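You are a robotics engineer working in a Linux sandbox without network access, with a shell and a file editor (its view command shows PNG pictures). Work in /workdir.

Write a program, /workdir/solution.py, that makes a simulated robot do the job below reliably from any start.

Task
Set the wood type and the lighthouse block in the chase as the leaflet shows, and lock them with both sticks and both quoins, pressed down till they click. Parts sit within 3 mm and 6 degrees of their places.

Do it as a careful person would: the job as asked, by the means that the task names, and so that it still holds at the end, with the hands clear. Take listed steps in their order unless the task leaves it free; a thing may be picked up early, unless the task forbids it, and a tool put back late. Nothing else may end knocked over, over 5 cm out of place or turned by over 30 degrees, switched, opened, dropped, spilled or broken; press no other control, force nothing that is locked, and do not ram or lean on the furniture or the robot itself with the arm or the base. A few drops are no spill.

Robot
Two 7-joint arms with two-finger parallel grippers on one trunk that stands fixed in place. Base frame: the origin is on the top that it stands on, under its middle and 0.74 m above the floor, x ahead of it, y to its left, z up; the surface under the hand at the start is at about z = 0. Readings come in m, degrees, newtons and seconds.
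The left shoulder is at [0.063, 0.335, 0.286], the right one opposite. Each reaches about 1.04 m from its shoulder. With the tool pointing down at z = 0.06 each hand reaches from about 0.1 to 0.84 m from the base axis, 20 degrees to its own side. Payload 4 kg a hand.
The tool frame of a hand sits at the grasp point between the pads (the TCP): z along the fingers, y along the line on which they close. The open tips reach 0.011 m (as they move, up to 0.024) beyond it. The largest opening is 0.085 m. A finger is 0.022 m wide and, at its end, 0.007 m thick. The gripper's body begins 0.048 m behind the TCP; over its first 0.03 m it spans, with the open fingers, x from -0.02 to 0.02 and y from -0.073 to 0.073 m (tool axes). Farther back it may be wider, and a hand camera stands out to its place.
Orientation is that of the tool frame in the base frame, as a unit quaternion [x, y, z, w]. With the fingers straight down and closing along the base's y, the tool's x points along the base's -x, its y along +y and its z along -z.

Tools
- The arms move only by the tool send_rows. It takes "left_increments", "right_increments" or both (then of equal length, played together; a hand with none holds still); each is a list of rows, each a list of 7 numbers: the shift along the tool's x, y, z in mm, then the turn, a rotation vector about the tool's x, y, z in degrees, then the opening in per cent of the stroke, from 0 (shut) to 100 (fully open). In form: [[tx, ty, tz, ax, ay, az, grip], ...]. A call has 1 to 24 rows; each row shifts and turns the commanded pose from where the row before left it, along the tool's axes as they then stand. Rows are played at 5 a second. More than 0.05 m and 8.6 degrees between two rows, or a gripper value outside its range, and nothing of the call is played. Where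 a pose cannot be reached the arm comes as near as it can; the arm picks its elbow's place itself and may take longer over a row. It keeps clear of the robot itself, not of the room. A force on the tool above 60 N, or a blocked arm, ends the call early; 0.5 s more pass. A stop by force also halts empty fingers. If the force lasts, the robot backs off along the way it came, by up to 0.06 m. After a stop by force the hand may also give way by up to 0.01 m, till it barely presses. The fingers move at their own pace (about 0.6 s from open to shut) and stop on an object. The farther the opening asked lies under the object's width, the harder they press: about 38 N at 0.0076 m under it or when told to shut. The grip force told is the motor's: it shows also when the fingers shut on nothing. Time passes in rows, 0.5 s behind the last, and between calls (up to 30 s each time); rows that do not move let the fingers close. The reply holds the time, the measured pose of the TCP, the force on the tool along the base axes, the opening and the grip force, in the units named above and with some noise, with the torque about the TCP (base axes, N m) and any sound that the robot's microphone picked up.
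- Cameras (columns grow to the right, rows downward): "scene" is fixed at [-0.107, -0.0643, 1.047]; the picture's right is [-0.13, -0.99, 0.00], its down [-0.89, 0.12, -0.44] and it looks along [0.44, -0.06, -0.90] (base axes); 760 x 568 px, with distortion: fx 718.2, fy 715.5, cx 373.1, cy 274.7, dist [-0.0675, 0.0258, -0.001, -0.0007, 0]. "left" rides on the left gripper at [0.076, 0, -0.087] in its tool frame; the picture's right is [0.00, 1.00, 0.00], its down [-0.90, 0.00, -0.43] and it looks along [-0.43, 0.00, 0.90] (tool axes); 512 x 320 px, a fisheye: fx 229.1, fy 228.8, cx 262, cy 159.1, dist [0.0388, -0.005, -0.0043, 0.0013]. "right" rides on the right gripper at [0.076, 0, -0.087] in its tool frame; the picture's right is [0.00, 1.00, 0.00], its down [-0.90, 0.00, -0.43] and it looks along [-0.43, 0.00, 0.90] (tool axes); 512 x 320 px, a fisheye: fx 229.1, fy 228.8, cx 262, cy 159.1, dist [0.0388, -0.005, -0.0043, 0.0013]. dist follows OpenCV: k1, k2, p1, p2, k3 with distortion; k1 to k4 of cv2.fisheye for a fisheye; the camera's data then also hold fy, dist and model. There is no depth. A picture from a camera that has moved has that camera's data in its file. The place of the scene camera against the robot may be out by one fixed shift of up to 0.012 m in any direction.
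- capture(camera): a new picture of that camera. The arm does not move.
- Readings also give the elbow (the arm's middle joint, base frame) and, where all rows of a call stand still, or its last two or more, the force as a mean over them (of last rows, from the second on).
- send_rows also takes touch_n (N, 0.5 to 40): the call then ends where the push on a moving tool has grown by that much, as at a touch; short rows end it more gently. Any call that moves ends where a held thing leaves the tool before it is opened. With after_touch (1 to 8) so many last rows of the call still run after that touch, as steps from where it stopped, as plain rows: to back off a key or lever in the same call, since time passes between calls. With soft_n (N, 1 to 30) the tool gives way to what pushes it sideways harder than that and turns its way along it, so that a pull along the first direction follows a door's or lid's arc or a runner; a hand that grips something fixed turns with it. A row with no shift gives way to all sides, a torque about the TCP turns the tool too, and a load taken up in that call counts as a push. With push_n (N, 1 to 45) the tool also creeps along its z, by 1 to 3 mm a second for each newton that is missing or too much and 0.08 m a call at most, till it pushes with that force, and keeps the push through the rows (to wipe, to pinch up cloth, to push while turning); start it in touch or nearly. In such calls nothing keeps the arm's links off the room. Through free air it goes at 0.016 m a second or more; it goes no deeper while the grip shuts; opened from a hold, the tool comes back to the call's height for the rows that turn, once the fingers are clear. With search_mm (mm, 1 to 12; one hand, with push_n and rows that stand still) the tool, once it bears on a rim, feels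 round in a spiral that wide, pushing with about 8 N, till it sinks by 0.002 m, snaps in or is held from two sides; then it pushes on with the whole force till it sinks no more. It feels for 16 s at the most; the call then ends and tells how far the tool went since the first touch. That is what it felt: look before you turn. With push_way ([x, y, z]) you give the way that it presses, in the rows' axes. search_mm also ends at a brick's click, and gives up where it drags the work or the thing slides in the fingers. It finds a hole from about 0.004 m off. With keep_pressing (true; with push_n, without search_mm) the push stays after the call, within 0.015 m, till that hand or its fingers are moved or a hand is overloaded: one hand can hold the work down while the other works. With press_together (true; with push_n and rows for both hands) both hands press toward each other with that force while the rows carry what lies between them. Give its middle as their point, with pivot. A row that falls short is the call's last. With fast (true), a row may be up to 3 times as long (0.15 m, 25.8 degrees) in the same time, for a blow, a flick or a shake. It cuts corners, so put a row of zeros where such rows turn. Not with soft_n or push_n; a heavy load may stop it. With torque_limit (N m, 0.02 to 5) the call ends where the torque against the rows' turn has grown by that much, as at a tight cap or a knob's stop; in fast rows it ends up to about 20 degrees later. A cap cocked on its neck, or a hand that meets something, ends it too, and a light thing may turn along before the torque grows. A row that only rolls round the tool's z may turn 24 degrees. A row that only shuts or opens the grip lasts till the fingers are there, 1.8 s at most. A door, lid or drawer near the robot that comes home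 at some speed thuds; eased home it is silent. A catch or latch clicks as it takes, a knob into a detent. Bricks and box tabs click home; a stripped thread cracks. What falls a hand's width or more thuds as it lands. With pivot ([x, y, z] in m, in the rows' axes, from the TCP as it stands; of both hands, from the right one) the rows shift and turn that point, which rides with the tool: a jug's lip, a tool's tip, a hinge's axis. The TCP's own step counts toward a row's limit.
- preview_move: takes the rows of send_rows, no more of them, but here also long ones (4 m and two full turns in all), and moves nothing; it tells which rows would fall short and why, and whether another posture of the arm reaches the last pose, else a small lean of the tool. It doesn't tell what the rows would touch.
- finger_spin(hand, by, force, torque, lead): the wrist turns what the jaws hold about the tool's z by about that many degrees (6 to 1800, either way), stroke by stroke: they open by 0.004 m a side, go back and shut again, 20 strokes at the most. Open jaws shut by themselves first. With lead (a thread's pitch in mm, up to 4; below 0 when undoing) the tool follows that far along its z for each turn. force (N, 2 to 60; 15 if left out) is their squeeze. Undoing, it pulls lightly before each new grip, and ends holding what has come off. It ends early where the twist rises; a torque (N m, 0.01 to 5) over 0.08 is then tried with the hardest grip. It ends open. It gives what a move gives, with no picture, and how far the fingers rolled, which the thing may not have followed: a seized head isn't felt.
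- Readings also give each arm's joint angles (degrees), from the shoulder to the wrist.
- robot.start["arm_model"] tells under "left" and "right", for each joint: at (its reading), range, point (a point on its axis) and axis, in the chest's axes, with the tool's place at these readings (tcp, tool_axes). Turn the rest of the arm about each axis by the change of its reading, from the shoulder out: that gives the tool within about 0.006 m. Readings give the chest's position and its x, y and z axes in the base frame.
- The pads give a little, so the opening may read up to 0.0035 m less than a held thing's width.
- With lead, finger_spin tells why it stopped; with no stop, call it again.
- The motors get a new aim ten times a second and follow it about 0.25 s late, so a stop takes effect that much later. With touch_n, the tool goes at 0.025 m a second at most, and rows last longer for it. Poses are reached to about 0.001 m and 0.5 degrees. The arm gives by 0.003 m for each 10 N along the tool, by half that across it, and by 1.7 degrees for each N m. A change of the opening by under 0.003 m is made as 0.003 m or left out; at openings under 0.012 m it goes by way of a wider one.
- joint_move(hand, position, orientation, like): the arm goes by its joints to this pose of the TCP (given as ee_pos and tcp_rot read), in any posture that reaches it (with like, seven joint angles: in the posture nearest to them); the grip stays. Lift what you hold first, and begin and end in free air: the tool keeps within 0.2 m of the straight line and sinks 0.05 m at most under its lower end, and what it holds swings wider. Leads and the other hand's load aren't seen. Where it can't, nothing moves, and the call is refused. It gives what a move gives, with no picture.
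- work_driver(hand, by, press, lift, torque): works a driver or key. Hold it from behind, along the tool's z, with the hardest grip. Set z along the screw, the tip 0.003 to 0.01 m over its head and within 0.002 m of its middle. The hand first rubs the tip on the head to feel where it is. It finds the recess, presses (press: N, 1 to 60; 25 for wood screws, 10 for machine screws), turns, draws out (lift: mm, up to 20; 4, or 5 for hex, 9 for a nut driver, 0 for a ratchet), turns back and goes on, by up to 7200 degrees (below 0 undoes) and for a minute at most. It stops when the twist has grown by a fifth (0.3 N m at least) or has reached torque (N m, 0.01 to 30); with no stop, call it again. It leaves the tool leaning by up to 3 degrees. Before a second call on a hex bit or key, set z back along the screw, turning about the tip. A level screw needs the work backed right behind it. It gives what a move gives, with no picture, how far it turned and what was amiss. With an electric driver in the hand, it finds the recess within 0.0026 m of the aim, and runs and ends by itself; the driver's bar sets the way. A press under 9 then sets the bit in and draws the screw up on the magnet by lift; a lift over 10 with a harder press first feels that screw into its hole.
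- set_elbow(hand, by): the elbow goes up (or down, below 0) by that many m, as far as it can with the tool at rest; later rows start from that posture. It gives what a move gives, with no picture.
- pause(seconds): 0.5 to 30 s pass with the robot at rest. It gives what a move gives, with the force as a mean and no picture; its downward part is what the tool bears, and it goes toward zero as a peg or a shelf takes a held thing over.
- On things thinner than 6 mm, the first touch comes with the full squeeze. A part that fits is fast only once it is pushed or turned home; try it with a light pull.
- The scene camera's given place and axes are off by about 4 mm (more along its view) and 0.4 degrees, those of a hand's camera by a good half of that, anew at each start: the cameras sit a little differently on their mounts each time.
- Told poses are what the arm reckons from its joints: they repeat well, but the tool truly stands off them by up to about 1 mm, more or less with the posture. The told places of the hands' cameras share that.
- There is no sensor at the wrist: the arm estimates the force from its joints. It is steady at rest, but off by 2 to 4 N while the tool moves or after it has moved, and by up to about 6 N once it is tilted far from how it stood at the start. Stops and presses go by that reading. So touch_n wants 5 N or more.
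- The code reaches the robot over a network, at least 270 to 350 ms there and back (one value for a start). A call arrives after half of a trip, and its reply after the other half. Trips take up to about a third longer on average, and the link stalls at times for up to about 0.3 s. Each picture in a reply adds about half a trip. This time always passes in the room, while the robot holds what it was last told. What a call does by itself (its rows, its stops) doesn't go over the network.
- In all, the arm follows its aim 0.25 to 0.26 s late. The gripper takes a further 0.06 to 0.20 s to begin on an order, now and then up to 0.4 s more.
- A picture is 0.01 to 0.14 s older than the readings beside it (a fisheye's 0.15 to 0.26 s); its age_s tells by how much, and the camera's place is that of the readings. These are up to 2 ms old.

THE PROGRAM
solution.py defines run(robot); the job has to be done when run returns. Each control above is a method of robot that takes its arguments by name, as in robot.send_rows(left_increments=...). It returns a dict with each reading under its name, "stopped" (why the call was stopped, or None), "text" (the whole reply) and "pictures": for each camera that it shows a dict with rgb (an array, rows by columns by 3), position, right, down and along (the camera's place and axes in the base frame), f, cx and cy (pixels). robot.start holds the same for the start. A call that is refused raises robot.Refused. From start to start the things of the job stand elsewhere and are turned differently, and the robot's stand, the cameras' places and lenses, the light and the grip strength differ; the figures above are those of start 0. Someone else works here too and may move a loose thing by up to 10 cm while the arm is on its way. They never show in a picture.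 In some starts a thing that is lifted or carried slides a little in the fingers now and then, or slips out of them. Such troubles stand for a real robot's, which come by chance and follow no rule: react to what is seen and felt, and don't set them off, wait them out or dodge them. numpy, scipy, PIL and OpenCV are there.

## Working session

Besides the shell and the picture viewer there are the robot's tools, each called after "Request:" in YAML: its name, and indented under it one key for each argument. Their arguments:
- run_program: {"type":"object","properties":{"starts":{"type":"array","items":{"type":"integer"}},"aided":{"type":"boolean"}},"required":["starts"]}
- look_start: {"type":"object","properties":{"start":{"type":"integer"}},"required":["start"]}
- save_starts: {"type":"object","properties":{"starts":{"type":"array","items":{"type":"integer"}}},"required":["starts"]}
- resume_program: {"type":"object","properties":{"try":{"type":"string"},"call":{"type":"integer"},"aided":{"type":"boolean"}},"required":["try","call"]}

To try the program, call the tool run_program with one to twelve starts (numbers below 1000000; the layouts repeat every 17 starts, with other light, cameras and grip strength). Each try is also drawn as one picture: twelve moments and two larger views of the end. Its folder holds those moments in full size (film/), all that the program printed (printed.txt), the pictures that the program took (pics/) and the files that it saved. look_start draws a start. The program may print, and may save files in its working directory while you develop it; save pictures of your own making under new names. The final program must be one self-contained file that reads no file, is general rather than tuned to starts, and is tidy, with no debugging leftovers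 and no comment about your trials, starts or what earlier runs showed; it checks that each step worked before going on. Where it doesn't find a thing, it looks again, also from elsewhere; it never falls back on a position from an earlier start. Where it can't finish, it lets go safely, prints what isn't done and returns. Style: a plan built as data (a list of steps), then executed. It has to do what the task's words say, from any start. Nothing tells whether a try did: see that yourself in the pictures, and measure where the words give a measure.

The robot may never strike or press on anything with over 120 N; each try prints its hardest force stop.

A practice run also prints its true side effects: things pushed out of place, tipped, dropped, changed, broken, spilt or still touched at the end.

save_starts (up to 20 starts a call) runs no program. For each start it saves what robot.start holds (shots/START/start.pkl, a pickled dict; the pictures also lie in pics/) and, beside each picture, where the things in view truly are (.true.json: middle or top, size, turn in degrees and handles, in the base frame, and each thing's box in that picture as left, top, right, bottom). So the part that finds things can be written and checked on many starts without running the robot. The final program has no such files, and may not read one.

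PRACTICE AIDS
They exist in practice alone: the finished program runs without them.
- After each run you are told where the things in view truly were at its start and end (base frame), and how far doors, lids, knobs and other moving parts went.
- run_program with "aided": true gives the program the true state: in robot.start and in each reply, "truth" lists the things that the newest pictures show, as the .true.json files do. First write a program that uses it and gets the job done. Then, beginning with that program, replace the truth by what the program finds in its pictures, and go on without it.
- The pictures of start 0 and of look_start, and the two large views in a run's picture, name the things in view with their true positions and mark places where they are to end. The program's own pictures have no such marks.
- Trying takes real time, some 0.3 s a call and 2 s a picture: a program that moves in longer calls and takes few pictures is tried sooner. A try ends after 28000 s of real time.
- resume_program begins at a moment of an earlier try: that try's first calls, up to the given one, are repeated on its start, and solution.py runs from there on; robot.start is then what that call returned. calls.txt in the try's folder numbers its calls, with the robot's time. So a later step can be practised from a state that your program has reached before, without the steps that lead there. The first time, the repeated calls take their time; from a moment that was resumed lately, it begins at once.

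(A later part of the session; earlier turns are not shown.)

```bash
cd /workdir; cat src/f_plan.py
```

```text
# ---------------------------------------------------------------------------------------------
# Planning of looks, grasps and routes
# ---------------------------------------------------------------------------------------------

WIDEST_GRIP = 66.0
HOVER, LIFT = 55.0, 45.0
FINGER_HALF_WIDTH = 11.0
# Ways round things: the rise, the least x and the greatest radius at the two ends of a route.
DETOURS = [(0, 0, 999), (25, 0, 999), (60, 0, 999), (110, 0, 999), (60, 0, 560), (110, 0, 500), (25, 290, 999),
           (170, 0, 999), (170, 0, 420), (110, 290, 600), (240, 0, 999)]
STANCES = [np.eye(4), turn(X, 90), turn(X, -90), turn(Y, 90), turn(Y, -90), turn(X, 180)]


def turns_needed(kind, pose):
    """How many quarter turns between the fingers bring a part face up."""
    axis = np.abs(pose[2, :3]).argmax()
    if axis == 2:
        return 2 if kind.has_face and pose[2, 2] < 0 else 0
    return 1 if kind.size[1 - axis] <= WIDEST_GRIP else 2


@dataclass(eq=False)
class Grasp:
    """A hold on a part: the tool's pose in the part's frame, the openings on and round it,
    and the room that the fingers must have."""
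    tool: np.ndarray
    width: float
    opening: float
    cost: float = 0.0
    margin: float = 1.5


def pad_area(kind, tool, width):
    """How much of a part's side lies between the pads."""
    pad = np.array([(x, 0, tip_reach(width) - up) for x in range(-10, 11, 2) for up in range(1, 30, 2)])
    return 4.0 * (kind.body.distance(apply(tool, pad)) < 0).sum()


def grasp_of(kind, across, down, pitch, aside, depth, spare=14.0):
    """The grasp that closes along an axis of the part, with its tips so far beyond the part's middle."""
    width = np.abs(across) @ kind.size
    square = frame(np.c_[np.cross(across, down), across, down])
    tool = square @ shift(aside) @ turn(Y, pitch) @ shift(z=depth - tip_reach(width))
    return Grasp(tool, width, width + spare)


def free_grasps(kind, pose):
    """All firm grasps of a part as it lies, whatever it is wanted for."""
    found = []
    for axis, side in itertools.product(range(3), (-1, 1)):
        if kind.size[axis] <= WIDEST_GRIP and abs(pose[2, axis]) <= 0.72:
            upward = max(set(range(3)) - {axis}, key=lambda other: abs(pose[2, other]))
            found += grasps_from(kind, axis, side, upward, np.sign(pose[2, upward]))
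    return found


@cache
def grasps_from(kind, axis, side, upward, sense):
    """The firm grasps that close along one axis of a part and come from one of its sides."""
    across, down, found = side * np.eye(3)[axis], -sense * np.eye(3)[upward], []
    reach, high = kind.half[3 - axis - upward], kind.half[upward]
    for pitch, aside, depth, spare in itertools.product(
            range(-60, 76, 15), reach * np.array([0, -0.35, 0.35, -0.7, 0.7]),
            (6, 3, 1.5, 0, -1.5, -3, -0.6 * high), (14, 7)):
        grasp = grasp_of(kind, across, down, pitch, aside, depth, spare)
        area = pad_area(kind, grasp.tool, grasp.width)
        grasp.cost = 400 / (area + 1) + abs(aside) / 10 + (spare < 10)
        hand = kind.box(inverse(grasp.tool)).distance(HAND_SPHERES[:, :3]) - HAND_SPHERES[:, 3]
        if area >= 80 and hand.min() > 4:
            found.append(grasp)
    return found


@cache
def stances_for(kind, grasp):
    """The stances in which a part so held can be put on level ground, each with a cost."""
    found = []
    for stance in STANCES:
        tool = shift(z=kind.height(stance) / 2) @ stance @ grasp.tool
        if (abs(tool[2, 1]) < 0.2 and tool[2, 2] < -0.3 and hand_clearance(tool, [])[0] > 8
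                and clearance(tool, finger_points(grasp.width), [])[0] > grasp.margin):
            found.append((10 * turns_needed(kind, stance) + 2 * (1 + tool[2, 2]) ** 2
                          + kind.height(stance) / 100, stance))
    return sorted(found, key=lambda option: option[0])


def backed(tools, distances):
    """For each tool pose, the poses so far back along its fingers."""
    return np.asarray(tools).reshape(-1, 1, 4, 4) @ np.array([shift(z=-distance) for distance in distances])


class Planner:
    """Chooses poses and routes that an arm can reach and that keep clear of the room."""

    def __init__(self, room, arms):
        self.room, self.arms = room, arms
        self.failures, self.rests = [], []

    def grudge(self, arm, tool):
        """Extra cost of a pose near those at which this arm has failed before, most of all if it is turned alike."""
        gaps = [gap(tool, pose) for who, pose in self.failures if who is arm]
        return sum(3.0 if angle < 20 else 0.7 for distance, angle in gaps if distance < 70)

    def route(self, arm, goal):
        """Poses from where the arm is to a goal, as low and direct as the things in between allow, or None."""
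        kind, grip = arm.held or (None, None)
        points = finger_points(arm.width if kind else arm.opening)
        if kind:
            points = np.r_[points, apply(grip, kind.edges.points[::3])]
        boxes, options = self.room.obstacles(kind), []
        for rise, *bounds in DETOURS:
            floor = min(arm.aim[2, 3], goal[2, 3]) + rise
            start, end = (arm.stand_off(pose, floor, *bounds) if rise else pose for pose in (arm.aim, goal))
            path = [start, *arm.swing(start, end), goal]
            if arm.reaches(path[1:]):
                dense = [between(a, b, share) for a, b in zip([arm.aim, *path], path) for share in (0, 0.33, 0.67, 1)]
                room_left = np.minimum(clearance(dense, points, boxes) - 8, hand_clearance(dense, boxes))
                margin = room_left.min() - min(12, room_left[0] - 1, room_left[-1] - 1)
                if margin >= 0:
                    return path
                options.append((margin, path))
        margin, path = max(options, key=lambda option: option[0], default=(-99, None))
        return path if margin > -10 else None

    def viewpoint(self, arm, outline, distance, earlier=(), facing=None, wrist=None):
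        """A pose from which to see some points, from another side than the earlier views."""
        point = outline.mean(axis=0)
        boxes, now = self.room.obstacles(), arm.solve(arm.aim)[0][0]
        asides, steepness = ((0,), 0.9) if facing is None else ((0, -0.7, 0.7), 0.72)
        tries = np.array(list(itertools.product((1, 1.35, 1.8), range(0, 360, 20), range(-15, 61, 15), asides)))
        tools = np.array([looking_at(point, distance * far, *turns) for far, *turns in tries])
        joints, within = arm.solve(tools)
        rays = unit(point - tools[:, :3, :3] @ CAMERA_AT - tools[:, :3, 3])
        costs = np.abs(joints - now).max(axis=1) / 150 + 3 * tries[:, 0] + 0.4 * np.abs(tries[:, 3])
        costs += 8 * np.maximum(0, steepness + rays[:, 2]) + np.maximum(0, 35 - joints[:, 3]) / 20
        costs += 5 * (1 - arm.shown(tools, outline))
        for view in earlier:
            apart = np.degrees(np.arccos(np.clip(rays @ unit(point - view.pose[:3, 3]), -1, 1)))
            costs += np.maximum(0, 42 - apart) / 10
        if facing is not None:
            costs += 5 * np.maximum(rays @ facing, -0.68)
        if wrist is not None:
            costs += np.abs(joints[:, 6] - wrist) / 20
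        order = [index for index in np.argsort(costs) if within[index] and joints[index, 1] > -15]
        free = (tool for tool in tools[order]
                if tool[0, 3] > 40 and self.grudge(arm, tool) < 3 and hand_clearance(tool, boxes)[0] > 10
                and clearance(tool, finger_points(STROKE), boxes)[0] > 20
                and not any(box.blocks(apply(tool, CAMERA_AT), point) for box in self.room.easel + ROBOT_BODY))
        for tool in itertools.islice(free, 25):
            if self.route(arm, tool):
                return tool
        raise Setback(f"the {arm.side} hand finds no place to look from")

    def fitting(self, arm, kind, poses, grasps, boxes):
        """For each pair of a part's pose and a grasp, its cost; infinite where the hand cannot go."""
        tools = np.array([pose @ grasp.tool for pose, grasp in zip(poses, grasps)])
        paths = backed(tools, (0, 12, 30, HOVER))
        lifted = (shift(z=LIFT) @ tools)[:, None]
        costs = np.where(arm.reaches_all(np.concatenate([lifted, paths], axis=1)), 0.0, np.inf)
        hand = np.full(len(tools), 99.0)
        for openings in {(grasp.width, grasp.opening) for grasp in grasps}:
            chosen = np.isfinite(costs) & [(grasp.width, grasp.opening) == openings for grasp in grasps]
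            if chosen.any():
                points = np.concatenate([finger_points(opening) for opening in openings])
                firm = [box for box in boxes if box is not self.room.clutter]
                fingers = clearance(paths[chosen], points, firm).reshape(-1, 4).min(axis=1)
                soft = clearance(tools[chosen], points, [self.room.clutter], table=False)
                hand[chosen] = hand_clearance(paths[chosen], boxes).reshape(-1, 4).min(axis=1)
                costs[chosen] = np.where(fingers > grasps[0].margin, 0.25 * np.maximum(0, 3 - fingers), np.inf)
                costs[chosen] += 0.15 * np.maximum(0, 10 - soft)
        costs += np.where(hand > 1, 0.1 * np.maximum(0, 15 - hand), np.inf)
        return costs + 2 * (1 + tools[:, 2, 2]) ** 2 + 1.2 * ramp(arm.leeway(tools), 14, 0)

    def direct(self, step, pose, most=6.0):
        """The arm and grasp with which a part can go from this pose straight into the chase."""
        if turns_needed(step.kind, pose):
            return None
        boxes, options = self.room.obstacles(step.kind), []
        flips = [flip for flip in step.kind.symmetries if (pose @ flip)[2, 2] > 0]
        for arm, flip, grasp in itertools.product(self.arms, flips, step.grasps()):
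            if self.can_set(arm, step, inverse(grasp.tool), 2.0):
                cost = self.fitting(arm, step.kind, [pose @ flip], [grasp], boxes)[0] + grasp.cost
                cost += self.grudge(arm, pose @ flip @ grasp.tool) + length(pose[:3, 3] - arm.shoulder) / 400
                cost += abs(arm.solve(pose @ flip @ grasp.tool)[0][0, 6]) / 300
                options.append((cost, arm, replace(grasp, tool=flip @ grasp.tool)))
        cost, arm, grasp = min(options, key=lambda option: option[0], default=(np.inf, None, None))
        return (arm, grasp) if cost < most else None

    def can_set(self, arm, step, grip, leeway=0.0):
        """Whether an arm that holds the part so can bring it to its place."""
        tools = [self.room.chase @ pose @ inverse(grip) for pose in step.entry()]
        tools.insert(0, moved(tools[0], (0, 0, 25)))
        return arm.reaches(tools) and arm.leeway(tools).min() >= leeway and self.hand_is_clear(tools)

    def hand_is_clear(self, tools):
        return hand_clearance(tools, [*self.room.easel, *ROBOT_BODY]).min() > 3

    def free_spots(self, kind):
        """Level places with room to put a part down, as the points of the ground under them."""
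        x, y = np.meshgrid(np.arange(170, 451, 20), np.arange(-520, 341, 20))
        spots = np.c_[x.ravel(), y.ravel(), np.zeros(x.size)]
        radius, free = length(kind.half[:2]), np.ones(x.size, bool)
        for board in self.room.boards:
            border = Box(board.pose, board.half + 200 * Z).distance(spots)
            spots[border < 0, 2] = board.top
            free &= np.abs(border) > radius + np.where(border < 0, 4, 22)
        nearest = np.min([box.distance(spots + 12 * Z) for box in self.room.obstacles(kind)
                          if not any(box is board for board in self.room.boards)], axis=0)
        free &= (nearest > radius + 25) & (self.room.beside_chase(spots) > radius + 25)
        return spots[free], nearest[free] - radius

    def resting_place(self, arm, step, grasp, stance, near):
        """Where a part so held can be put down in a stance, such that the work can go on from there."""
        kind = step.kind
        spots, elbow_room = self.free_spots(kind)
        yaws = np.array([turn(Z, yaw) @ stance for yaw in range(0, 360, 20)])
        poses = np.repeat(yaws[None], len(spots), axis=0)
        poses[:, :, :3, 3] = (spots + kind.height(stance) / 2 * Z)[:, None]
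        costs = (length(spots - near) + length(spots - self.room.chase[:3, 3])) / 400
        costs += np.maximum(0, 70 - elbow_room) / 40 + np.maximum(0, np.abs(spots[:, 0] - 320) - 50) / 60
        costs += sum(1.5 * (length(spots - one.centre) < 60) for one in self.rests if one.kind is kind)
        poses, costs = poses.reshape(-1, 4, 4), np.repeat(costs, len(yaws))
        joints, within = arm.solve(poses @ grasp.tool)
        costs += np.abs(joints[:, 4]) / 120 + np.abs(joints[:, 6]) / 200 + np.maximum(0, joints[:, 3] - 125) / 15
        costs += np.maximum(0, 25 - joints[:, 5]) / 20 + np.maximum(0, joints[:, 5] - 100) / 20
        order = [index for index in np.argsort(costs) if within[index]][:400]
        if not order:
            return None
        boxes = self.room.obstacles(kind)
        costs = costs[order] + self.fitting(arm, kind, poses[order], [grasp] * len(order), boxes)
        for index in np.argsort(costs)[:60]:
            pose = poses[order[index]]
            if np.isfinite(costs[index]) and self.grudge(arm, pose @ grasp.tool) < 3 and (
                    self.can_turn(kind, pose) if turns_needed(kind, pose) else self.direct(step, pose, 4.5)):
                return pose
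        return None

    def can_turn(self, kind, pose):
        """Whether a hand can take a part from this pose so as to turn it nearer to face up."""
        turns = turns_needed(kind, pose)
        grasps = [grasp for grasp in free_grasps(kind, pose) if grasp.opening > grasp.width + 10
                  and any(turns_needed(kind, stance) < turns for _, stance in stances_for(kind, grasp))]
        return bool(grasps) and any(
            self.fitting(arm, kind, [pose] * len(grasps), grasps, self.room.obstacles(kind)).min() < 1.5
            for arm in self.arms)

    def staging(self, step, pose, skew=0):
        """The arm and grasp with which a part is best turned over or moved to a handier place.

        Fingers that come down with some skew turn the part square as they close.
        """
        kind, options, grasps = step.kind, [], free_grasps(step.kind, pose)
        if skew:
            grasps = [replace(grasp, tool=grasp.tool @ turn(Z, skew), opening=grasp.opening + 7) for grasp in grasps]
        for arm in self.arms:
            costs = self.fitting(arm, kind, [pose] * len(grasps), grasps, self.room.obstacles(kind))
            for cost, grasp in zip(costs + length(pose[:3, 3] - arm.shoulder) / 400, grasps):
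                if np.isfinite(cost):
                    cost += grasp.cost + self.grudge(arm, pose @ grasp.tool)
                    options += [(cost + more, arm, grasp, stance) for more, stance in stances_for(kind, grasp)]
        tried = set()
        for _, arm, grasp, stance in sorted(options, key=lambda option: option[0]):
            posture = (arm.side, *(stance @ grasp.tool)[2, :3].round(1), turns_needed(kind, stance))
            if posture not in tried:
                tried.add(posture)
                if self.resting_place(arm, step, grasp, stance, pose[:3, 3]) is not None:
                    return arm, grasp
        return None

    def hold(self, step, pose):
        """The arm and grasp with which to pick a part up, or None."""
        return self.direct(step, pose) or next(
            filter(None, (self.staging(step, pose, skew) for skew in (0, 15, -15))), None)

    def fingertip_path(self, arm, base, opening, sides, tips):
        """An arm, by choice the given one, and its tool poses for fingertip places in a frame, or None."""
        paths = [[base @ shift(*tip) @ upright_tool(yaw) @ shift(z=-tip_reach(opening)) for tip in tips]
                 for yaw in (sides, sides + 180)]
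        for hand in sorted(self.arms, key=lambda other: other is not arm):
            now = hand.solve(hand.aim)[0][0, 6]
            for path in sorted(paths, key=lambda path: self.grudge(hand, path[0])
                               + abs(hand.solve(path[0])[0][0, 6] - now) / 400):
                if hand.reaches(path) and self.hand_is_clear(path):
                    return hand, path
        return None

    def pushing(self, kind, pose, way, distance):
        """An arm and the path on which its shut fingers push a part level, leaning if they must, or None."""
        fingers, boxes = finger_points(0), self.room.obstacles(kind)
        foot, heading = pose[2, 3] - kind.height(pose) / 2, np.degrees(np.arctan2(way[1], way[0]))
        back = (apply(pose, kind.corners) @ way).min() - pose[:3, 3] @ way - 4
        for lean, side, yaw, height in itertools.product((0, 20, 40), range(0, 360, 45), range(0, 360, 90), (3, 11)):
            if side and not lean:
                continue
            tool = turn(Z, heading + side) @ turn(Y, lean) @ upright_tool(yaw - side) @ shift(z=-tip_reach(0))
            points = apply(tool, fingers)
            rise = height - points[:, 2].min()
            front = (points[points[:, 2] + rise < max(kind.height(pose), height + 1)] @ way).max()
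            start = shift(*pose[:2, 3], foot + rise) @ moved(tool, (back - front) * way)
            end = moved(start, distance * way)
            path = [start @ shift(z=-HOVER), start, moved(end, 4 * way), end, end @ shift(z=-HOVER)]
            dense = [between(a, b, share) for a, b in zip(path, path[1:]) for share in (0, 0.25, 0.5, 0.75)]
            if (clearance(dense, fingers, boxes).min() > 1 and hand_clearance(dense, boxes).min() > 3
                    and clearance(dense[:5], fingers, [kind.box(pose)]).min() > 1):
                for arm in self.arms:
                    if arm.reaches(path) and self.grudge(arm, path[0]) < 3 and self.route(arm, path[0]):
                        return arm, path
        return None

    def nudging(self, step, pose):
        """An arm and its path to push a hemmed-in part to where a hand can take it, or None."""
        kind, boxes = step.kind, self.room.obstacles(step.kind)
        level = unit(pose[:3, np.abs(pose[2, :3]).argmin()] * (1, 1, 0))
        tightness = min(0, clearance(moved(pose, 2.5 * Z), kind.edges.points, boxes)[0])
        for distance, yaw in itertools.product((35, 70, 110), (0, 90, 180, 270, 45, 135, 225, 315)):
            way = turn(Z, yaw)[:3, :3] @ level
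            swept = [moved(pose, far * way + 2.5 * Z) for far in np.arange(10, distance + 1, 10)]
            if clearance(swept, kind.edges.points, boxes).min() > tightness - 2:
                push = self.pushing(kind, pose, way, distance)
                if push and self.hold(step, moved(pose, distance * way)):
                    return push
        return None
```

```bash
cd /workdir; cat src/h_job.py
```

```text
# ---------------------------------------------------------------------------------------------
# Doing the job
# ---------------------------------------------------------------------------------------------

SURVEY_ROWS = {"left": (400, 290, 180, 70, -40), "right": (-570, -460, -350, -240, -130)}
SURVEY_SHIFTS = ((300, 0), (270, 40), (320, -40))
HELD_FAST, SLIPPED = (0.25, 0.15, 0.2, 0.2, 0.3, 0.2), (2, 0.3, 2, 0.3, 4, 0.3)
ATTEMPTS = 18


class Job:
    def __init__(self, robot):
        self.arms = [Arm(robot, side) for side in ("left", "right")]
        self.room = Room()
        self.planner = Planner(self.room, self.arms)
        self.active = None
        self.surveys = 0
        self.doubted = None

    # Moving about

    def make_room(self, arm):
        """Park the other arm, if it is out."""
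        if self.active not in (None, arm):
            self.travel(self.active, self.active.park)
        self.active = arm

    def travel(self, arm, goal, rest=0):
        """Take an arm to a pose in free air."""
        self.make_room(arm)
        if abs(arm.joints[2]) > 20 and not arm.held and arm.pose[2, 3] > 200:
            arm.unfold(arm.aim)
        with self.trying(arm, goal):
            path = self.planner.route(arm, goal)
            if path is None:
                raise Setback(f"the {arm.side} arm has no free route")
            arm.move(path, rest=rest)

    @contextmanager
    def trying(self, arm, tool):
        """Remember a pose at which an arm fails, so that the next try is a different one."""
        try:
            yield
        except Setback:
            self.planner.failures.append((arm, tool))
            raise

    def creep(self, arm, path, force, step=4.0):
        """Move slowly where something may be in the way."""
        if arm.follow(path, step=step, angle=1.5, touch_n=force) or gap(arm.pose, path[-1])[0] > 3.5:
            raise Setback(f"something is in the way of the {arm.side} hand")

    def feel(self, arm, goal, way, path=(), leads=(3.0, 6.0), early=3.5):
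        """Aim a little beyond a pose and let the arm's give take up the rest. Returns how far beyond it got."""
        for lead in leads:
            stopped = arm.follow([*path, moved(goal, lead * way)], step=3.0, angle=1.5, touch_n=17)
            beyond, path = (arm.pose[:3, 3] - goal[:3, 3]) @ way, ()
            if beyond < -early or stopped and (beyond > lead - 1.5 or "left the tool" in stopped):
                raise Setback(f"something is in the way of the {arm.side} hand")
            if beyond < lead - 1.5:
                return beyond
        raise Setback(f"the {arm.side} hand did not meet what it felt for")

    def look_from(self, arm, tool):
        self.travel(arm, tool, rest=3)
        return arm.look()

    def look_at(self, sighting, earlier, facing):
        """Look closely at a part with the handier hand that can. A part that none can see counts as lost."""
        point, distance = sighting.centre, 150 + 0.9 * sighting.kind.half.max()
        for arm in sorted(self.arms, key=lambda arm: length(point - arm.shoulder) - 150 * (arm is self.active)):
            try:
                tool = self.planner.viewpoint(arm, sighting.outline, distance, earlier, facing)
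            except Setback:
                continue
            return self.look_from(arm, tool)
        self.room.loose.pop(sighting.kind, None)
        raise Setback(f"no hand can look at the {sighting.kind.name}")

    # Finding things

    def unfold(self):
        """Raise both hands and bring the arms into their working posture."""
        for arm in self.arms:
            arm.move([moved(arm.aim, (-30, 0, 40)), frame(arm.aim[:3, :3], (340, 330 * arm.outward, 360))])
            arm.unfold(arm.park)

    def first_survey(self):
        """Look the table over from high up and calibrate both cameras on the chase."""
        x, along = SURVEY_SHIFTS[self.surveys % len(SURVEY_SHIFTS)]
        self.surveys += 1
        views = []
        for arm in self.arms:
            self.make_room(arm)
            own = []
            for y in SURVEY_ROWS[arm.side]:
                arm.move(arm.swing(arm.aim, looking_at((x, y + along, 0), 295, 90 * arm.outward, 14)), rest=2)
                own.append(arm.look())
            arm.camera.balance(own)
            arm.move(arm.swing(arm.aim, arm.park))
            self.active = None
            views += own
        self.find_furniture(views)
        for arm in self.arms[::-1]:
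            self.calibrate_camera(arm)
        self.find_furniture(views, with_chase=False)
        self.find_loose(views)

    def find_furniture(self, views, with_chase=True):
        room = self.room
        evidence, plan = Evidence(views), Plan(views, TABLE_LOW, TABLE_HIGH, 12.0, 5.0)
        room.easel = [Box.spanning((-240, -152, -200), (240, 155, 2), evidence.find_leaflet(plan).pose)]
        boards = []
        for board in evidence.find_flat(BOARD, plan, 3):
            if board.score > 0.08 and not any(board.overlaps(other) for other in boards):
                boards.append(board)
        room.boards = [Box.spanning(-BOARD.half - 40 * Z, BOARD.half, board.pose) for board in boards]
        room.clutter.carve(views, room.easel + ROBOT_BODY)
        if with_chase:
            room.chase = self.find_chase(views, plan)[1]

    def calibrate_camera(self, arm):
        room, views = self.room, []
        for wrist, distance in ((-140, 185), (-70, 230), (0, 185), (70, 230), (140, 185)):
            tool = self.planner.viewpoint(arm, room.chase[None, :3, 3], distance, views[-1:], wrist=wrist)
            views.append(self.look_from(arm, tool))
        _, guess = max((self.measure_chase(views, room.chase @ variant) for variant in CHASE_LOOKALIKES),
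                       key=lambda one: one[0])
        arm.camera.mount = np.eye(4)
        room.chase = calibrate(arm.camera, CHASE_EDGES, guess, views, CHASE_WALLS)
        if self.measure_chase(views, room.chase)[0] < 0.6:
            raise Setback("the chase is not where it was")

    def wanted(self):
        return [kind for kind in PARTS if kind not in self.room.seated]

    def find_loose(self, views):
        evidence = self.room.evidence(views)
        found = evidence.find_parts(self.wanted(), evidence.spots(TABLE_LOW, TABLE_HIGH))
        if self.room.seated:
            found = evidence.find_parts(self.wanted(), self.room.spots_on_forme(self.room.chase[:3, 3], 200), found)
        self.room.loose = {one.kind: one for one in found}

    def survey(self):
        """Look the table over again, each time from somewhat different places."""
        x, along = SURVEY_SHIFTS[self.surveys % len(SURVEY_SHIFTS)]
        self.surveys += 1
        views = []
        for arm in sorted(self.arms, key=lambda arm: arm is not self.active):
            for y in SURVEY_ROWS[arm.side]:
                views.append(self.look_from(arm, self.planner.viewpoint(arm, np.array([(x, y + along, 0)]), 280)))
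        self.find_furniture(views, with_chase=False)
        self.track_chase(views)
        self.find_loose(views)

    def measure_chase(self, views, guess, hiding=()):
        """The chase fitted from a guess: how well the pictures agree with it, and its pose."""
        contents = placed(guess, self.room.contents())
        pose = fit(CHASE_EDGES, moved(guess, (0, 0, -guess[2, 3])), views, (6, 6, 0.1, 0.02, 0.02, 10),
                   (7, 5, 3, 2, 2), [*hiding, *contents], CHASE_WALLS)
        return edge_support(CHASE_EDGES, pose, views, [*hiding, *self.room.forme(pose)]), pose

    def find_chase(self, views, plan, hiding=()):
        evidence = Evidence(views, hiding)
        guesses = [one.pose @ shift(z=-WALL / 2) for one in plan.guesses(CHASE, np.eye(4), 2, base=0)]
        return max((self.measure_chase(evidence.views_of(guess, 4), guess @ variant, hiding)
                    for guess in guesses for variant in CHASE_LOOKALIKES), key=lambda one: one[0])

    def track_chase(self, views, hiding=()):
        """Measure the chase anew; it may have been shifted."""
        centre = self.room.chase[:2, 3]
        support, pose = self.measure_chase(views, self.room.chase, hiding)
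        if support < 0.55:
            found = self.find_chase(views, Plan(views, centre - 260, centre + 260, 12.0, 5.0, hiding), hiding)
            support, pose = found if found[0] > support + 0.05 else (support, pose)
        if support < 0.36:
            raise Setback("the chase cannot be made out")
        self.room.chase = pose

    def review(self, views, kind, centre):
        """Bring the beliefs about a part and its neighbours up to date from close pictures."""
        room, evidence = self.room, self.room.evidence(views, depth=5)
        sure, unsure = [], []
        for one in room.loose.values():
            shown = max(view.sees(one.outline).mean() for view in views)
            if one.kind is kind:
                one = evidence.polish(evidence.sight(kind, one.pose))
            elif length(one.centre - centre) < 130 and shown > 0.8:
                if evidence.sight(one.kind, one.pose).score < min(0.6 * one.score, LIKELY):
                    continue
            plain = not one.kind.figure or not turns_needed(one.kind, one.pose)
            (sure if plain and one.score > (CERTAIN if one.kind is kind else LIKELY) else unsure).append(one)
        near = [one for one in unsure if length(one.centre - centre) < 130 and one.kind is not kind]
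        found = evidence.find_parts(self.wanted(), evidence.spots(centre[:2] - 130, centre[:2] + 130), sure + near)
        if len(views) > 1 and not any(one.kind is kind and one.score > LIKELY for one in found):
            others = [one for one in found if one.kind is not kind]
            found += evidence.find_parts([kind], room.spots_on_forme(centre, 90), others)
        room.loose = {}
        for one in best_first(found + unsure):
            if one.kind not in room.loose and one.score > DOUBTFUL and not any(
                    one.overlaps(other) for other in room.loose.values()):
                room.loose[one.kind] = one

    def inspect(self, kind):
        """Look closely at where a part is believed to be, till its pose is plain."""
        prior, views = self.room.loose[kind], []
        for side in (1, 0, -1, 1, -1):
            sideways = kind.has_face and turns_needed(kind, prior.pose) > 0
            flank = prior.pose[:3, 2 if abs(prior.pose[2, 2]) < 0.7 else 0]
            facing = side * flank if side and (sideways or len(views) > 1) else None
            views.append(self.look_at(prior, views, facing))
            if self.room.beside_chase(prior.centre) < 10:
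                with suppress(Setback):
                    self.track_chase(views, [prior.box])
            self.review(views, kind, prior.centre)
            one = self.room.loose.get(kind)
            if one is None:
                if len(views) > 2:
                    return None
                continue
            as_thought = length(one.centre - prior.centre) < 4 and lean_of(one.pose) < 1 and not sideways
            if one.score > CERTAIN and (as_thought or len(views) > 1):
                break
            prior = one
        if one is None or one.score < FAINT:
            self.room.loose.pop(kind, None)
        return self.room.loose.get(kind)

    def locate(self, kind):
        for _ in range(3):
            if kind not in self.room.loose:
                self.survey()
            sighting = kind in self.room.loose and self.inspect(kind)
            if sighting:
                return sighting
        raise Setback(f"the {kind.name} is nowhere to be seen")

    # Taking and putting down

    def pick(self, arm, sighting, grasp):
        """Look once more from above the part, then take it. Where that picture is poor and a second
        inspection has found the part unmoved, the inspection counts."""
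        kind = sighting.kind
        arm.opening = grasp.opening
        view = self.look_from(arm, sighting.pose @ grasp.tool @ shift(z=-HOVER))
        seen = self.room.evidence([view]).sight(kind, sighting.pose, LEVEL, (6, 4, 2, 2))
        if seen.score > min(0.5 * sighting.score, LIKELY):
            pose = seen.pose
        elif self.doubted and self.doubted.kind is kind and length(self.doubted.centre - sighting.centre) < 3:
            pose = sighting.pose
        else:
            self.doubted = sighting
            raise Setback(f"the {kind.name} does not seem to lie as it did")
        tool = pose @ grasp.tool
        with self.trying(arm, tool):
            self.creep(arm, [tool @ shift(z=-HOVER + 8), tool], 10, step=5)
            arm.fingers(0)
            if abs(arm.width - grasp.width + 1) > 4.5:
                arm.fingers(max(grasp.opening, arm.width + 8))
                raise Setback(f"the fingers did not close on the {kind.name}")
        grip = inverse(arm.pose) @ pose
        grip[:3, :3] = rotation_of(np.cross(grip[:3, :3] @ grasp.tool[:3, 1].round(), Y)) @ grip[:3, :3]
        grip[1, 3] = 0
        arm.held = kind, grip
        self.room.loose.pop(kind)
        arm.move([moved(arm.aim, (0, 0, 10)), moved(arm.aim, (0, 0, LIFT))], step=15)

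    def check_grip(self, arm, view):
        """Measure how the part sits in the fingers, as it may have slid."""
        kind, grip = arm.held
        evidence = Evidence([view])

        def sight(guess, sigma):
            return evidence.sight(kind, view.tool @ guess, sigma, (5, 3, 2, 2), axes=view.tool[:3, :3])

        best = sight(grip, HELD_FAST)
        if best.score < 0.5:
            pad = shift(z=tip_reach(arm.width) - 5)
            tries = [sight(shift(x, 0, z) @ pad @ turn(Y, tilt) @ inverse(pad) @ grip, SLIPPED)
                     for x, z, tilt in itertools.product((-6, 0, 6), (0, 5), (-30, -18, -8, 0, 8, 18, 30))]
            slid = max(tries, key=lambda one: one.score * (1 - np.dot(gap(one.pose, best.pose), (0.015, 0.004))))
            best = slid if slid.score > max(1.4 * best.score, 0.36) else best
        arm.held = kind, inverse(view.tool) @ best.pose
        return Box(best.pose, kind.half + 3)

    def let_go(self, arm, spare):
        kind, grip = arm.held
        self.room.loose[kind] = Sighting(kind, arm.pose @ grip, CERTAIN)
        arm.held = None
        arm.fingers(np.abs(grip[1, :3]) @ kind.size + spare)

    def put_down(self, arm, step):
        """Put the held part on free ground, as nearly face up as the grasp allows."""
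        kind, grip = arm.held
        width = kind.size[np.abs(grip[1, :3]).argmax()]
        grasp = Grasp(inverse(grip), width, width + 10, margin=-1.0)
        places = (self.planner.resting_place(arm, step, grasp, stance, arm.aim[:3, 3])
                  for _, stance in stances_for(kind, grasp))
        pose = next((pose for pose in places if pose is not None), None)
        if pose is None:
            return self.set_aside(arm)
        tool = pose @ grasp.tool
        self.travel(arm, moved(tool, (0, 0, 35)))
        with self.trying(arm, tool):
            height = -self.feel(arm, tool, -Z, leads=(3.0, 6.5, 10.0, 14.0), early=25)
            arm.move([moved(tool, (0, 0, height + 0.3))])
        self.let_go(arm, 10)
        self.planner.rests.append(self.room.loose[kind])
        arm.move([arm.aim @ shift(z=-HOVER)], step=12)

    def set_aside(self, arm):
        """Lower whatever the hand holds on to free ground, just as it hangs, and let go."""
        kind, _ = arm.held
        spots, _ = self.planner.free_spots(kind)
        tools = [frame(arm.aim[:3, :3], spot + 20 * Z) for spot in sorted(
            spots, key=lambda spot: length(spot - arm.aim[:3, 3]))]
        aboves = (moved(tool, (0, 0, 70)) for tool in tools if arm.reaches([moved(tool, (0, 0, 70)), tool]))
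        above = next((above for above in aboves if self.planner.route(arm, above)), None)
        if above is not None:
            self.travel(arm, above)
        arm.follow([moved(arm.aim, (0, 0, 15 - arm.aim[2, 3]))], step=3, touch_n=7)
        self.let_go(arm, 12)
        arm.move([arm.aim @ shift(z=-HOVER)], step=12)

    # Working in the chase

    def tool_for(self, step, grip, pose):
        """The tool pose for a pose of the held part in the chase, raised a little if the fingers need it."""
        forme = self.room.forme() + self.room.ground()
        tool, fingers = self.room.chase @ pose @ inverse(grip), finger_points(step.across @ step.kind.size + 1)
        raised = [moved(tool, (0, 0, lift)) for lift in np.arange(0, 2.6, 0.5)]
        return next((tool for tool, room in zip(raised, clearance(raised, fingers, forme)) if room > 0.6), None)

    def hover_for(self, step, grip):
        return moved(self.tool_for(step, grip, step.entry()[0]), (0, 0, 22))

    def can_insert(self, arm, step):
        """Whether the held part can go straight in; its grip is then restated the right way round."""
        kind, held = arm.held
        for grip in (held @ flip for flip in kind.symmetries):
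            if (grip[2, 2] < -0.985 and abs(grip[1, :3] @ step.across) > 0.99
                    and pad_area(kind, inverse(grip), step.across @ kind.size) >= 40
                    and self.planner.can_set(arm, step, grip)
                    and all(self.tool_for(step, grip, pose) is not None for pose in step.entry())
                    and self.planner.route(arm, self.hover_for(step, grip))):
                arm.held = kind, grip
                return True
        return False

    def insert(self, arm, step):
        kind, poses = step.kind, step.entry()
        hover = self.hover_for(step, arm.held[1])
        view = self.look_from(arm, hover)
        self.track_chase([view], [self.check_grip(arm, view)])
        if not self.can_insert(arm, step) or gap(self.tool_for(step, arm.held[1], poses[0]), hover)[0] > 32:
            raise Setback(f"the {kind.name} or the chase has shifted")
        arm.move([self.tool_for(step, arm.held[1], poses[0])], step=12, rest=1)
        path = []
        for move, pose in zip(step.way_in[1:], poses[1:]):
            grip = arm.held[1]
            tool = self.tool_for(step, grip, pose)
            if tool is None:
                raise Setback(f"the {kind.name} sits too deep in the fingers")
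            if move.feel is None:
                path.append(tool)
                continue
            way = (self.room.chase @ kind.place)[:3, :3] @ move.feel
            error = self.feel(arm, self.room.chase @ pose @ inverse(grip), way, path, (3.0, 6.0, 9.0),
                              9.0 if move.feel[2] else 3.5)
            arm.held, path = (kind, moved(grip, -error * way @ arm.pose[:3, :3])), []
        self.creep(arm, path, 17, step=2)
        self.let_go(arm, 4 if step.finish == "push" else 6)
        arm.move([moved(arm.aim, (0, 0, 20)), moved(arm.aim, (0, 0, 45))], step=(5, 13))

    def into_chase(self, arm, opening, sides, tips):
        found = self.planner.fingertip_path(arm, self.room.chase, opening, sides, tips)
        if found is None:
            raise Setback("no hand reaches into the chase there")
        return found

    def shove(self, arm, kind, pose, way):
        """Push a part that stands in the chase along -X or Y to its place, with the fingers' edges."""
        opening = 13.0 if way[0] else 0.0
        line = pose[:3, 3] * (1 - np.abs(way) - Z)
        start = line + ((apply(pose, kind.corners) @ way).min() - FINGER_HALF_WIDTH - 4) * way
        end = line + ((apply(kind.place, kind.corners) @ way).min() - FINGER_HALF_WIDTH) * way
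        forme = self.room.forme()
        for height in (FLOOR + 3, WALL + 2):
            tips = [start + 48 * Z, start + height * Z, end + height * Z,
                    end - 4 * way + height * Z, end - 6 * way + 48 * Z]
            hand, path = self.into_chase(arm, opening, 0 if way[0] else 90, tips)
            if clearance(path, finger_points(opening), forme).min() > 1:
                break
        else:
            raise Setback(f"there is no room to push the {kind.name}")
        hand.opening = opening
        self.travel(hand, path[0], rest=2)
        self.creep(hand, [path[1]], 9, step=5)
        self.feel(hand, path[2], self.room.chase[:3, :3] @ way)
        hand.move([path[3], path[3], path[4]], step=(2, 2, 13))

    def press(self, arm, step):
        """Press a stick down, or a quoin till it clicks, with the shut fingertips. Returns whether it went home."""
        kind, heights = step.kind, []
        top, to_click = FLOOR + kind.size[2], step.finish == "click"
        for share in (0, -0.4, 0.4) if to_click else (-0.6, 0.6) if kind is LONG_STICK else (0,):
            x, y, _ = apply(kind.place, (share * kind.half[0], -1 if to_click else -2.5, 0))
            arm, (above, below) = self.into_chase(
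                arm, 0, yaw_of(kind.place), [(x, y, top + 28), (x, y, top - 3)])
            arm.opening, clicks = 0, arm.clicks
            self.travel(arm, above, rest=2)
            arm.follow([below], step=2, touch_n=8)
            arm.stay(10, push_n=45 if to_click else 25)
            heights.append(self.room.in_chase(arm.pose)[2, 3] - tip_reach(0) - top)
            arm.aim = moved(arm.pose, (0, 0, -max(0, arm.force[2]) / STIFFNESS))
            arm.move([above], step=15, rest=2)
            if to_click and arm.clicks > clicks:
                self.room.locked.append(kind)
                return True
        return not to_click and np.abs(heights).max() < 2.2

    def misplacement(self, kind, pose):
        """How far a part is from its place: the offset along the chase's axes, and the angle."""
        pose = min((self.room.in_chase(pose @ flip) for flip in kind.symmetries),
                   key=lambda pose: gap(pose, kind.place)[1])
        return pose[:3, 3] - kind.place[:3, 3], gap(pose, kind.place)[1]

    def is_home(self, arm, kind):
        """Look into the chase, from up to three sides, and see whether a part stands at its place."""
        room, views = self.room, []
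        for _ in range(3):
            place = Sighting(kind, room.chase @ kind.place)
            views.append(self.look_from(arm, self.planner.viewpoint(arm, place.outline, 165, views)))
            self.track_chase(views, [Box(place.pose, kind.half + 2)])
            for some in (views[-1:], views):
                seen = room.evidence(some, kind).sight(kind, room.chase @ kind.place, LEVEL)
                offset, angle = self.misplacement(kind, seen.pose)
                if seen.score > LIKELY and (np.abs(offset) < (1.7, 2.3, 2)).all() and angle < 3:
                    return True
        return False

    def settle(self, arm, step, pose):
        """Push or press a part that stands in the chase to its place, and check it."""
        kind = step.kind
        if step.finish == "push":
            pose = self.room.in_chase(pose)
            if pose[1, 3] < kind.place[1, 3] - 3:
                self.shove(arm, kind, pose, Y)
                pose[1, 3] = kind.place[1, 3]
            self.shove(arm, kind, pose, -X)
        elif kind not in self.room.locked and not self.press(arm, step):
            raise Setback(f"the {kind.name} does not go home")
        self.room.loose[kind] = Sighting(kind, self.room.chase @ kind.place, CERTAIN)
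        if self.is_home(self.active, kind):
            self.room.seated.append(kind)
            del self.room.loose[kind]

    def nearly_home(self, step, pose):
        offset, angle = self.misplacement(step.kind, pose)
        if step.finish == "push":
            return -2.5 < offset[0] < 45 and -20 < offset[1] < 2.5 and abs(offset[2]) < 2.5 and angle < 25
        return length(offset[:2]) < 2 and offset[2] < 6 and angle < 3

    # The steps

    def set_free(self, step, sighting):
        """Push a hemmed-in part into the open, or else take a neighbour away."""
        push = self.planner.nudging(step, sighting.pose)
        if push:
            arm, path = push
            arm.opening = 0
            self.travel(arm, path[0], rest=2)
            with self.trying(arm, path[0]):
                self.creep(arm, path[1:3], 9, step=5)
            arm.move(path[3:], step=(4, 15))
            sighting.pose = moved(sighting.pose, path[3][:3, 3] - path[1][:3, 3])
            return
        for kind in self.room.neighbours(sighting):
            neighbour = kind in self.room.loose and self.inspect(kind)
            hold = neighbour and self.planner.staging(STEP_OF[kind], neighbour.pose)
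            if hold:
                return self.pick(hold[0], neighbour, hold[1])
        raise Setback(f"no hand can get at the {step.kind.name}")

    def advance(self, step):
        """Do the next thing that brings a part nearer to being set."""
        arm = next((arm for arm in self.arms if arm.held), None)
        if arm is None:
            sighting = self.locate(step.kind)
            if self.nearly_home(step, sighting.pose):
                return self.settle(self.active, step, sighting.pose)
            hold = self.planner.hold(step, sighting.pose)
            if hold is None:
                return self.set_free(step, sighting)
            arm, grasp = hold
            self.pick(arm, sighting, grasp)
        if arm.held[0] is step.kind and self.can_insert(arm, step):
            self.insert(arm, step)
            self.settle(arm, step, self.room.loose[step.kind].pose)
        else:
            self.put_down(arm, STEP_OF[arm.held[0]])

    def recover(self):
        """After a setback, lift the working hand clear and see whether it still holds its part."""
        arm = self.active
        if arm is None:
            return
        if arm.held:
            kind, grip = arm.held
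            arm.stay(3)
            if arm.width < kind.size.min() - 6:
                below = arm.pose @ grip
                self.room.loose[kind] = Sighting(kind, moved(below, (0, 0, 15 - below[2, 3])), 0.0)
                arm.held = None
        lag = arm.pose[:3, 3] - arm.aim[:3, 3]
        eased = moved(arm.aim, lag + 2 * unit(lag) * (length(lag) > 1.5))
        arm.follow([eased, eased, moved(eased, (0, 0, np.clip(95 - eased[2, 3], 10, 60)))], step=10, rest=2)

    def persist(self, action, attempts):
        """Repeat an action till it reports success, recovering from setbacks. Returns whether it did."""
        for _ in range(attempts):
            try:
                if action() is not False:
                    return True
            except Setback as setback:
                print(f"Setback: {setback}.")
                with suppress(Setback):
                    self.recover()
        return False

    def do(self, step):
        def advance():
            self.advance(step)
            return step.kind in self.room.seated

        return self.persist(advance, ATTEMPTS)

    def withdraw(self):
        """Put down whatever is still held and take the hands away."""
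        for arm in self.arms:
            if arm.held:
                self.set_aside(arm)
        if self.active and self.room.chase is not None:
            self.travel(self.active, self.active.park)


def run(robot):
    job = Job(robot)
    if job.persist(job.unfold, 2) and job.persist(job.first_survey, 4):
        for step in PLAN:
            if not job.do(step):
                break
    job.persist(job.withdraw, 3)
    undone = [step.kind.name for step in PLAN if step.kind not in job.room.seated]
    print("Not done: " + ", ".join(undone) + "." if undone else "The forme is set and locked.")
```

```bash
cd /workdir; cat sm.sh; cat runs/020_start93/trace.txt | cut -c1-160 | tail -120
```

```text
# summary of a batch: sm.sh 014
for R in $(ls -d /workdir/runs/$1_start* | sort -V); do echo "== ${R##*/}: $(grep -c 'do .* True' $R/trace.txt) set; $(grep ' do ' $R/trace.txt | tail -1)"; grep -B1 -h '^Setback\|Error' $R/trace.txt | grep -v '^--' | sed 's/the commanded pose.*//; s/Setback: //; s/ SETBACK//; s/was stopped: stopped in row [0-9]* ([a-z]* hand)//' | paste - - | awk '{k=$0; sub(/^[0-9-]* /,"",k); if(k==p){n++}else{if(n>0)print "      (+" n ")"; n=0; print "  " substr($0,1,130)}; p=k} END{if(n>0)print "      (+" n ")"}' | head -${2:-12}; done
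   chase 0.75 [-1.3 -0.1] yaw -0.03
   chase 0.80 [ 0.2 -0. ] yaw -0.04
   chase 0.76 [0.1 0. ] yaw -0.18
   chase 0.76 [ 0.  -0.1] yaw 0.08
   chase 0.73 [ 0.1 -0.1] yaw 0.06
551-565 inspect ss 0.25 [ 249. -128.   15.] lean 7 turns 0
565-565 set_free SETBACK
Setback: no hand can get at the short stick.
   chase 0.69 [0.5 0.1] yaw 0.01
   chase 0.74 [-0.2 -0.2] yaw -0.04
   chase 0.72 [-0.2  0.1] yaw 0.05
   chase 0.74 [-0.2 -0. ] yaw 0.03
   chase 0.74 [0. 0.] yaw -0.01
566-578 inspect ss 0.24 [191. -78.  16.] lean 0 turns 0
578-578 set_free SETBACK
Setback: no hand can get at the short stick.
   chase 0.74 [ 0.6 -0.7] yaw 0.11
   chase 0.70 [-0.1  0.2] yaw -0.20
   chase 0.66 [-0.3  0.4] yaw 0.08
   chase 0.69 [ 0.3 -0.3] yaw 0.07
   chase 0.67 [-0.1  0.1] yaw 0.04
579-591 inspect ss 0.24 [ 250. -127.   13.] lean 4 turns 0
591-591 set_free SETBACK
Setback: no hand can get at the short stick.
   chase 0.72 [-0.1 -0.1] yaw -0.20
   chase 0.72 [0. 0.] yaw 0.04
   chase 0.73 [-0.1 -0.1] yaw 0.03
   chase 0.75 [-0.2  0. ] yaw -0.00
   chase 0.77 [ 0. -0.] yaw -0.00
592-604 inspect ss 0.24 [190. -78.  16.] lean 4 turns 0
604-604 set_free SETBACK
Setback: no hand can get at the short stick.
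   chase 0.75 [0.5 0.4] yaw -0.05
   chase 0.68 [-0.2 -0.3] yaw 0.02
   chase 0.77 [-0.1 -0.1] yaw -0.04
   chase 0.76 [-0.1 -0. ] yaw -0.01
   chase 0.75 [0. 0.] yaw -0.02
605-616 inspect ss 0.24 [192. -76.  14.] lean 26 turns 0
616-616 set_free SETBACK
Setback: no hand can get at the short stick.
   chase 0.77 [ 0.4 -0.4] yaw 0.24
   chase 0.78 [-0.2  0.2] yaw -0.19
   chase 0.77 [-0.1 -0.1] yaw 0.07
   chase 0.76 [0.3 0. ] yaw -0.01
   chase 0.76 [0.1 0. ] yaw -0.02
617-629 inspect ss 0.24 [191. -79.  16.] lean 1 turns 0
629-629 set_free SETBACK
Setback: no hand can get at the short stick.
   chase 0.78 [-0.   0.1] yaw 0.05
   chase 0.80 [-0.1  0. ] yaw -0.05
   chase 0.74 [-0.   0.1] yaw 0.01
   chase 0.77 [ 0.1 -0.1] yaw -0.10
   chase 0.75 [-0.1  0.1] yaw 0.07
630-642 inspect ss 0.22 [ 239. -119.   15.] lean 3 turns 0
642-642 set_free SETBACK
Setback: no hand can get at the short stick.
   chase 0.71 [-0.2  0.1] yaw -0.01
   chase 0.72 [-0.1  0.1] yaw 0.00
643-655 inspect ss 0.24 [369.  20.  44.] lean 0 turns 1
655-660 pick right w 13.9/14.0 tz -0.71
  felt [-0.  0. -1.] -0.4
660-665 put_down 
665-670 inspect ss 0.80 [270. 180.  18.] lean 0 turns 0
670-678 pick right w 13.9/14.0 tz -1.00
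   grip 0.53 [-0.  0.  0.] [0.  0.1 0.1]
   chase 0.58 [-0.3  0.5] yaw -0.07
  felt [ 0.  0. -1.] -0.3
  felt [-1.  0.  0.] 1.2
  felt [ 0. -1.  0.] 1.0
678-687 insert 
687-691 press True
   chase 0.73 [ 0.2 -0.5] yaw 0.08
  off ss [-0.8  0.7  0. ] 0.7
691-693 is_home True
451-693 do ss True t=4654
693-699 inspect lq 0.70 [ 243. -319.   16.] lean 0 turns 1
FORCED nudge lq [ 242.8 -319.3   16. ]
699-705 set_free 
705-711 inspect lq 0.72 [ 211. -332.   16.] lean 0 turns 1
711-718 pick left w 56.1/56.0 tz -1.00
  felt [-0. -0. -1.] 0.1
718-723 put_down 
723-731 inspect lq 0.87 [ 290. -300.   16.] lean 0 turns 1
731-736 pick right w 56.1/56.0 tz -0.87
  felt [-0. -0. -1.] -0.3
736-741 put_down 
741-745 inspect lq 0.52 [272. 161.  20.] lean 0 turns 0
745-752 pick right w 13.9/14.0 tz -1.00
   grip 0.39 [-0.1  0.  -0. ] [0.  0.1 0. ]
   chase 0.75 [-0.5  0.1] yaw -0.07
  felt [ 0.  0. -1.] 0.2
  felt [-0.  1. -0.] 0.7
  felt [-1.  0.  0.] -1.0
752-762 insert 
762-766 press True
   chase 0.78 [ 1.3 -0.1] yaw -0.08
  off lq [-0.2 -0.6  0. ] 0.5
766-768 is_home True
693-768 do lq True t=4873
768-773 inspect sq 0.84 [ 258. -447.   16.] lean 0 turns 1
FORCED nudge sq [ 258.1 -447.1   16. ]
773-777 set_free 
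777-781 inspect sq 0.81 [ 290. -428.   16.] lean 0 turns 1
781-789 pick left w 40.1/40.0 tz -0.87
  felt [-0.  0. -1.] -0.5
789-795 put_down 
795-800 inspect sq 0.48 [ 350. -319.   20.] lean 0 turns 0
800-808 pick left w 13.9/14.0 tz -1.00
   grip 0.32 [-0.1  0.  -0.1] [ 0. -0.  0.]
   chase 0.76 [-0.8  0.7] yaw 0.58
  felt [ 0.  0. -1.] 0.4
  felt [-1.  0.  0.] 0.9
  felt [ 0. -1.  0.] 1.0
808-817 insert 
817-821 press True
   chase 0.70 [-0.1 -0.3] yaw -0.14
  off sq [ 0.6 -0.4 -0. ] 0.3
821-823 is_home True
768-823 do sq True t=5050
The forme is set and locked.
```

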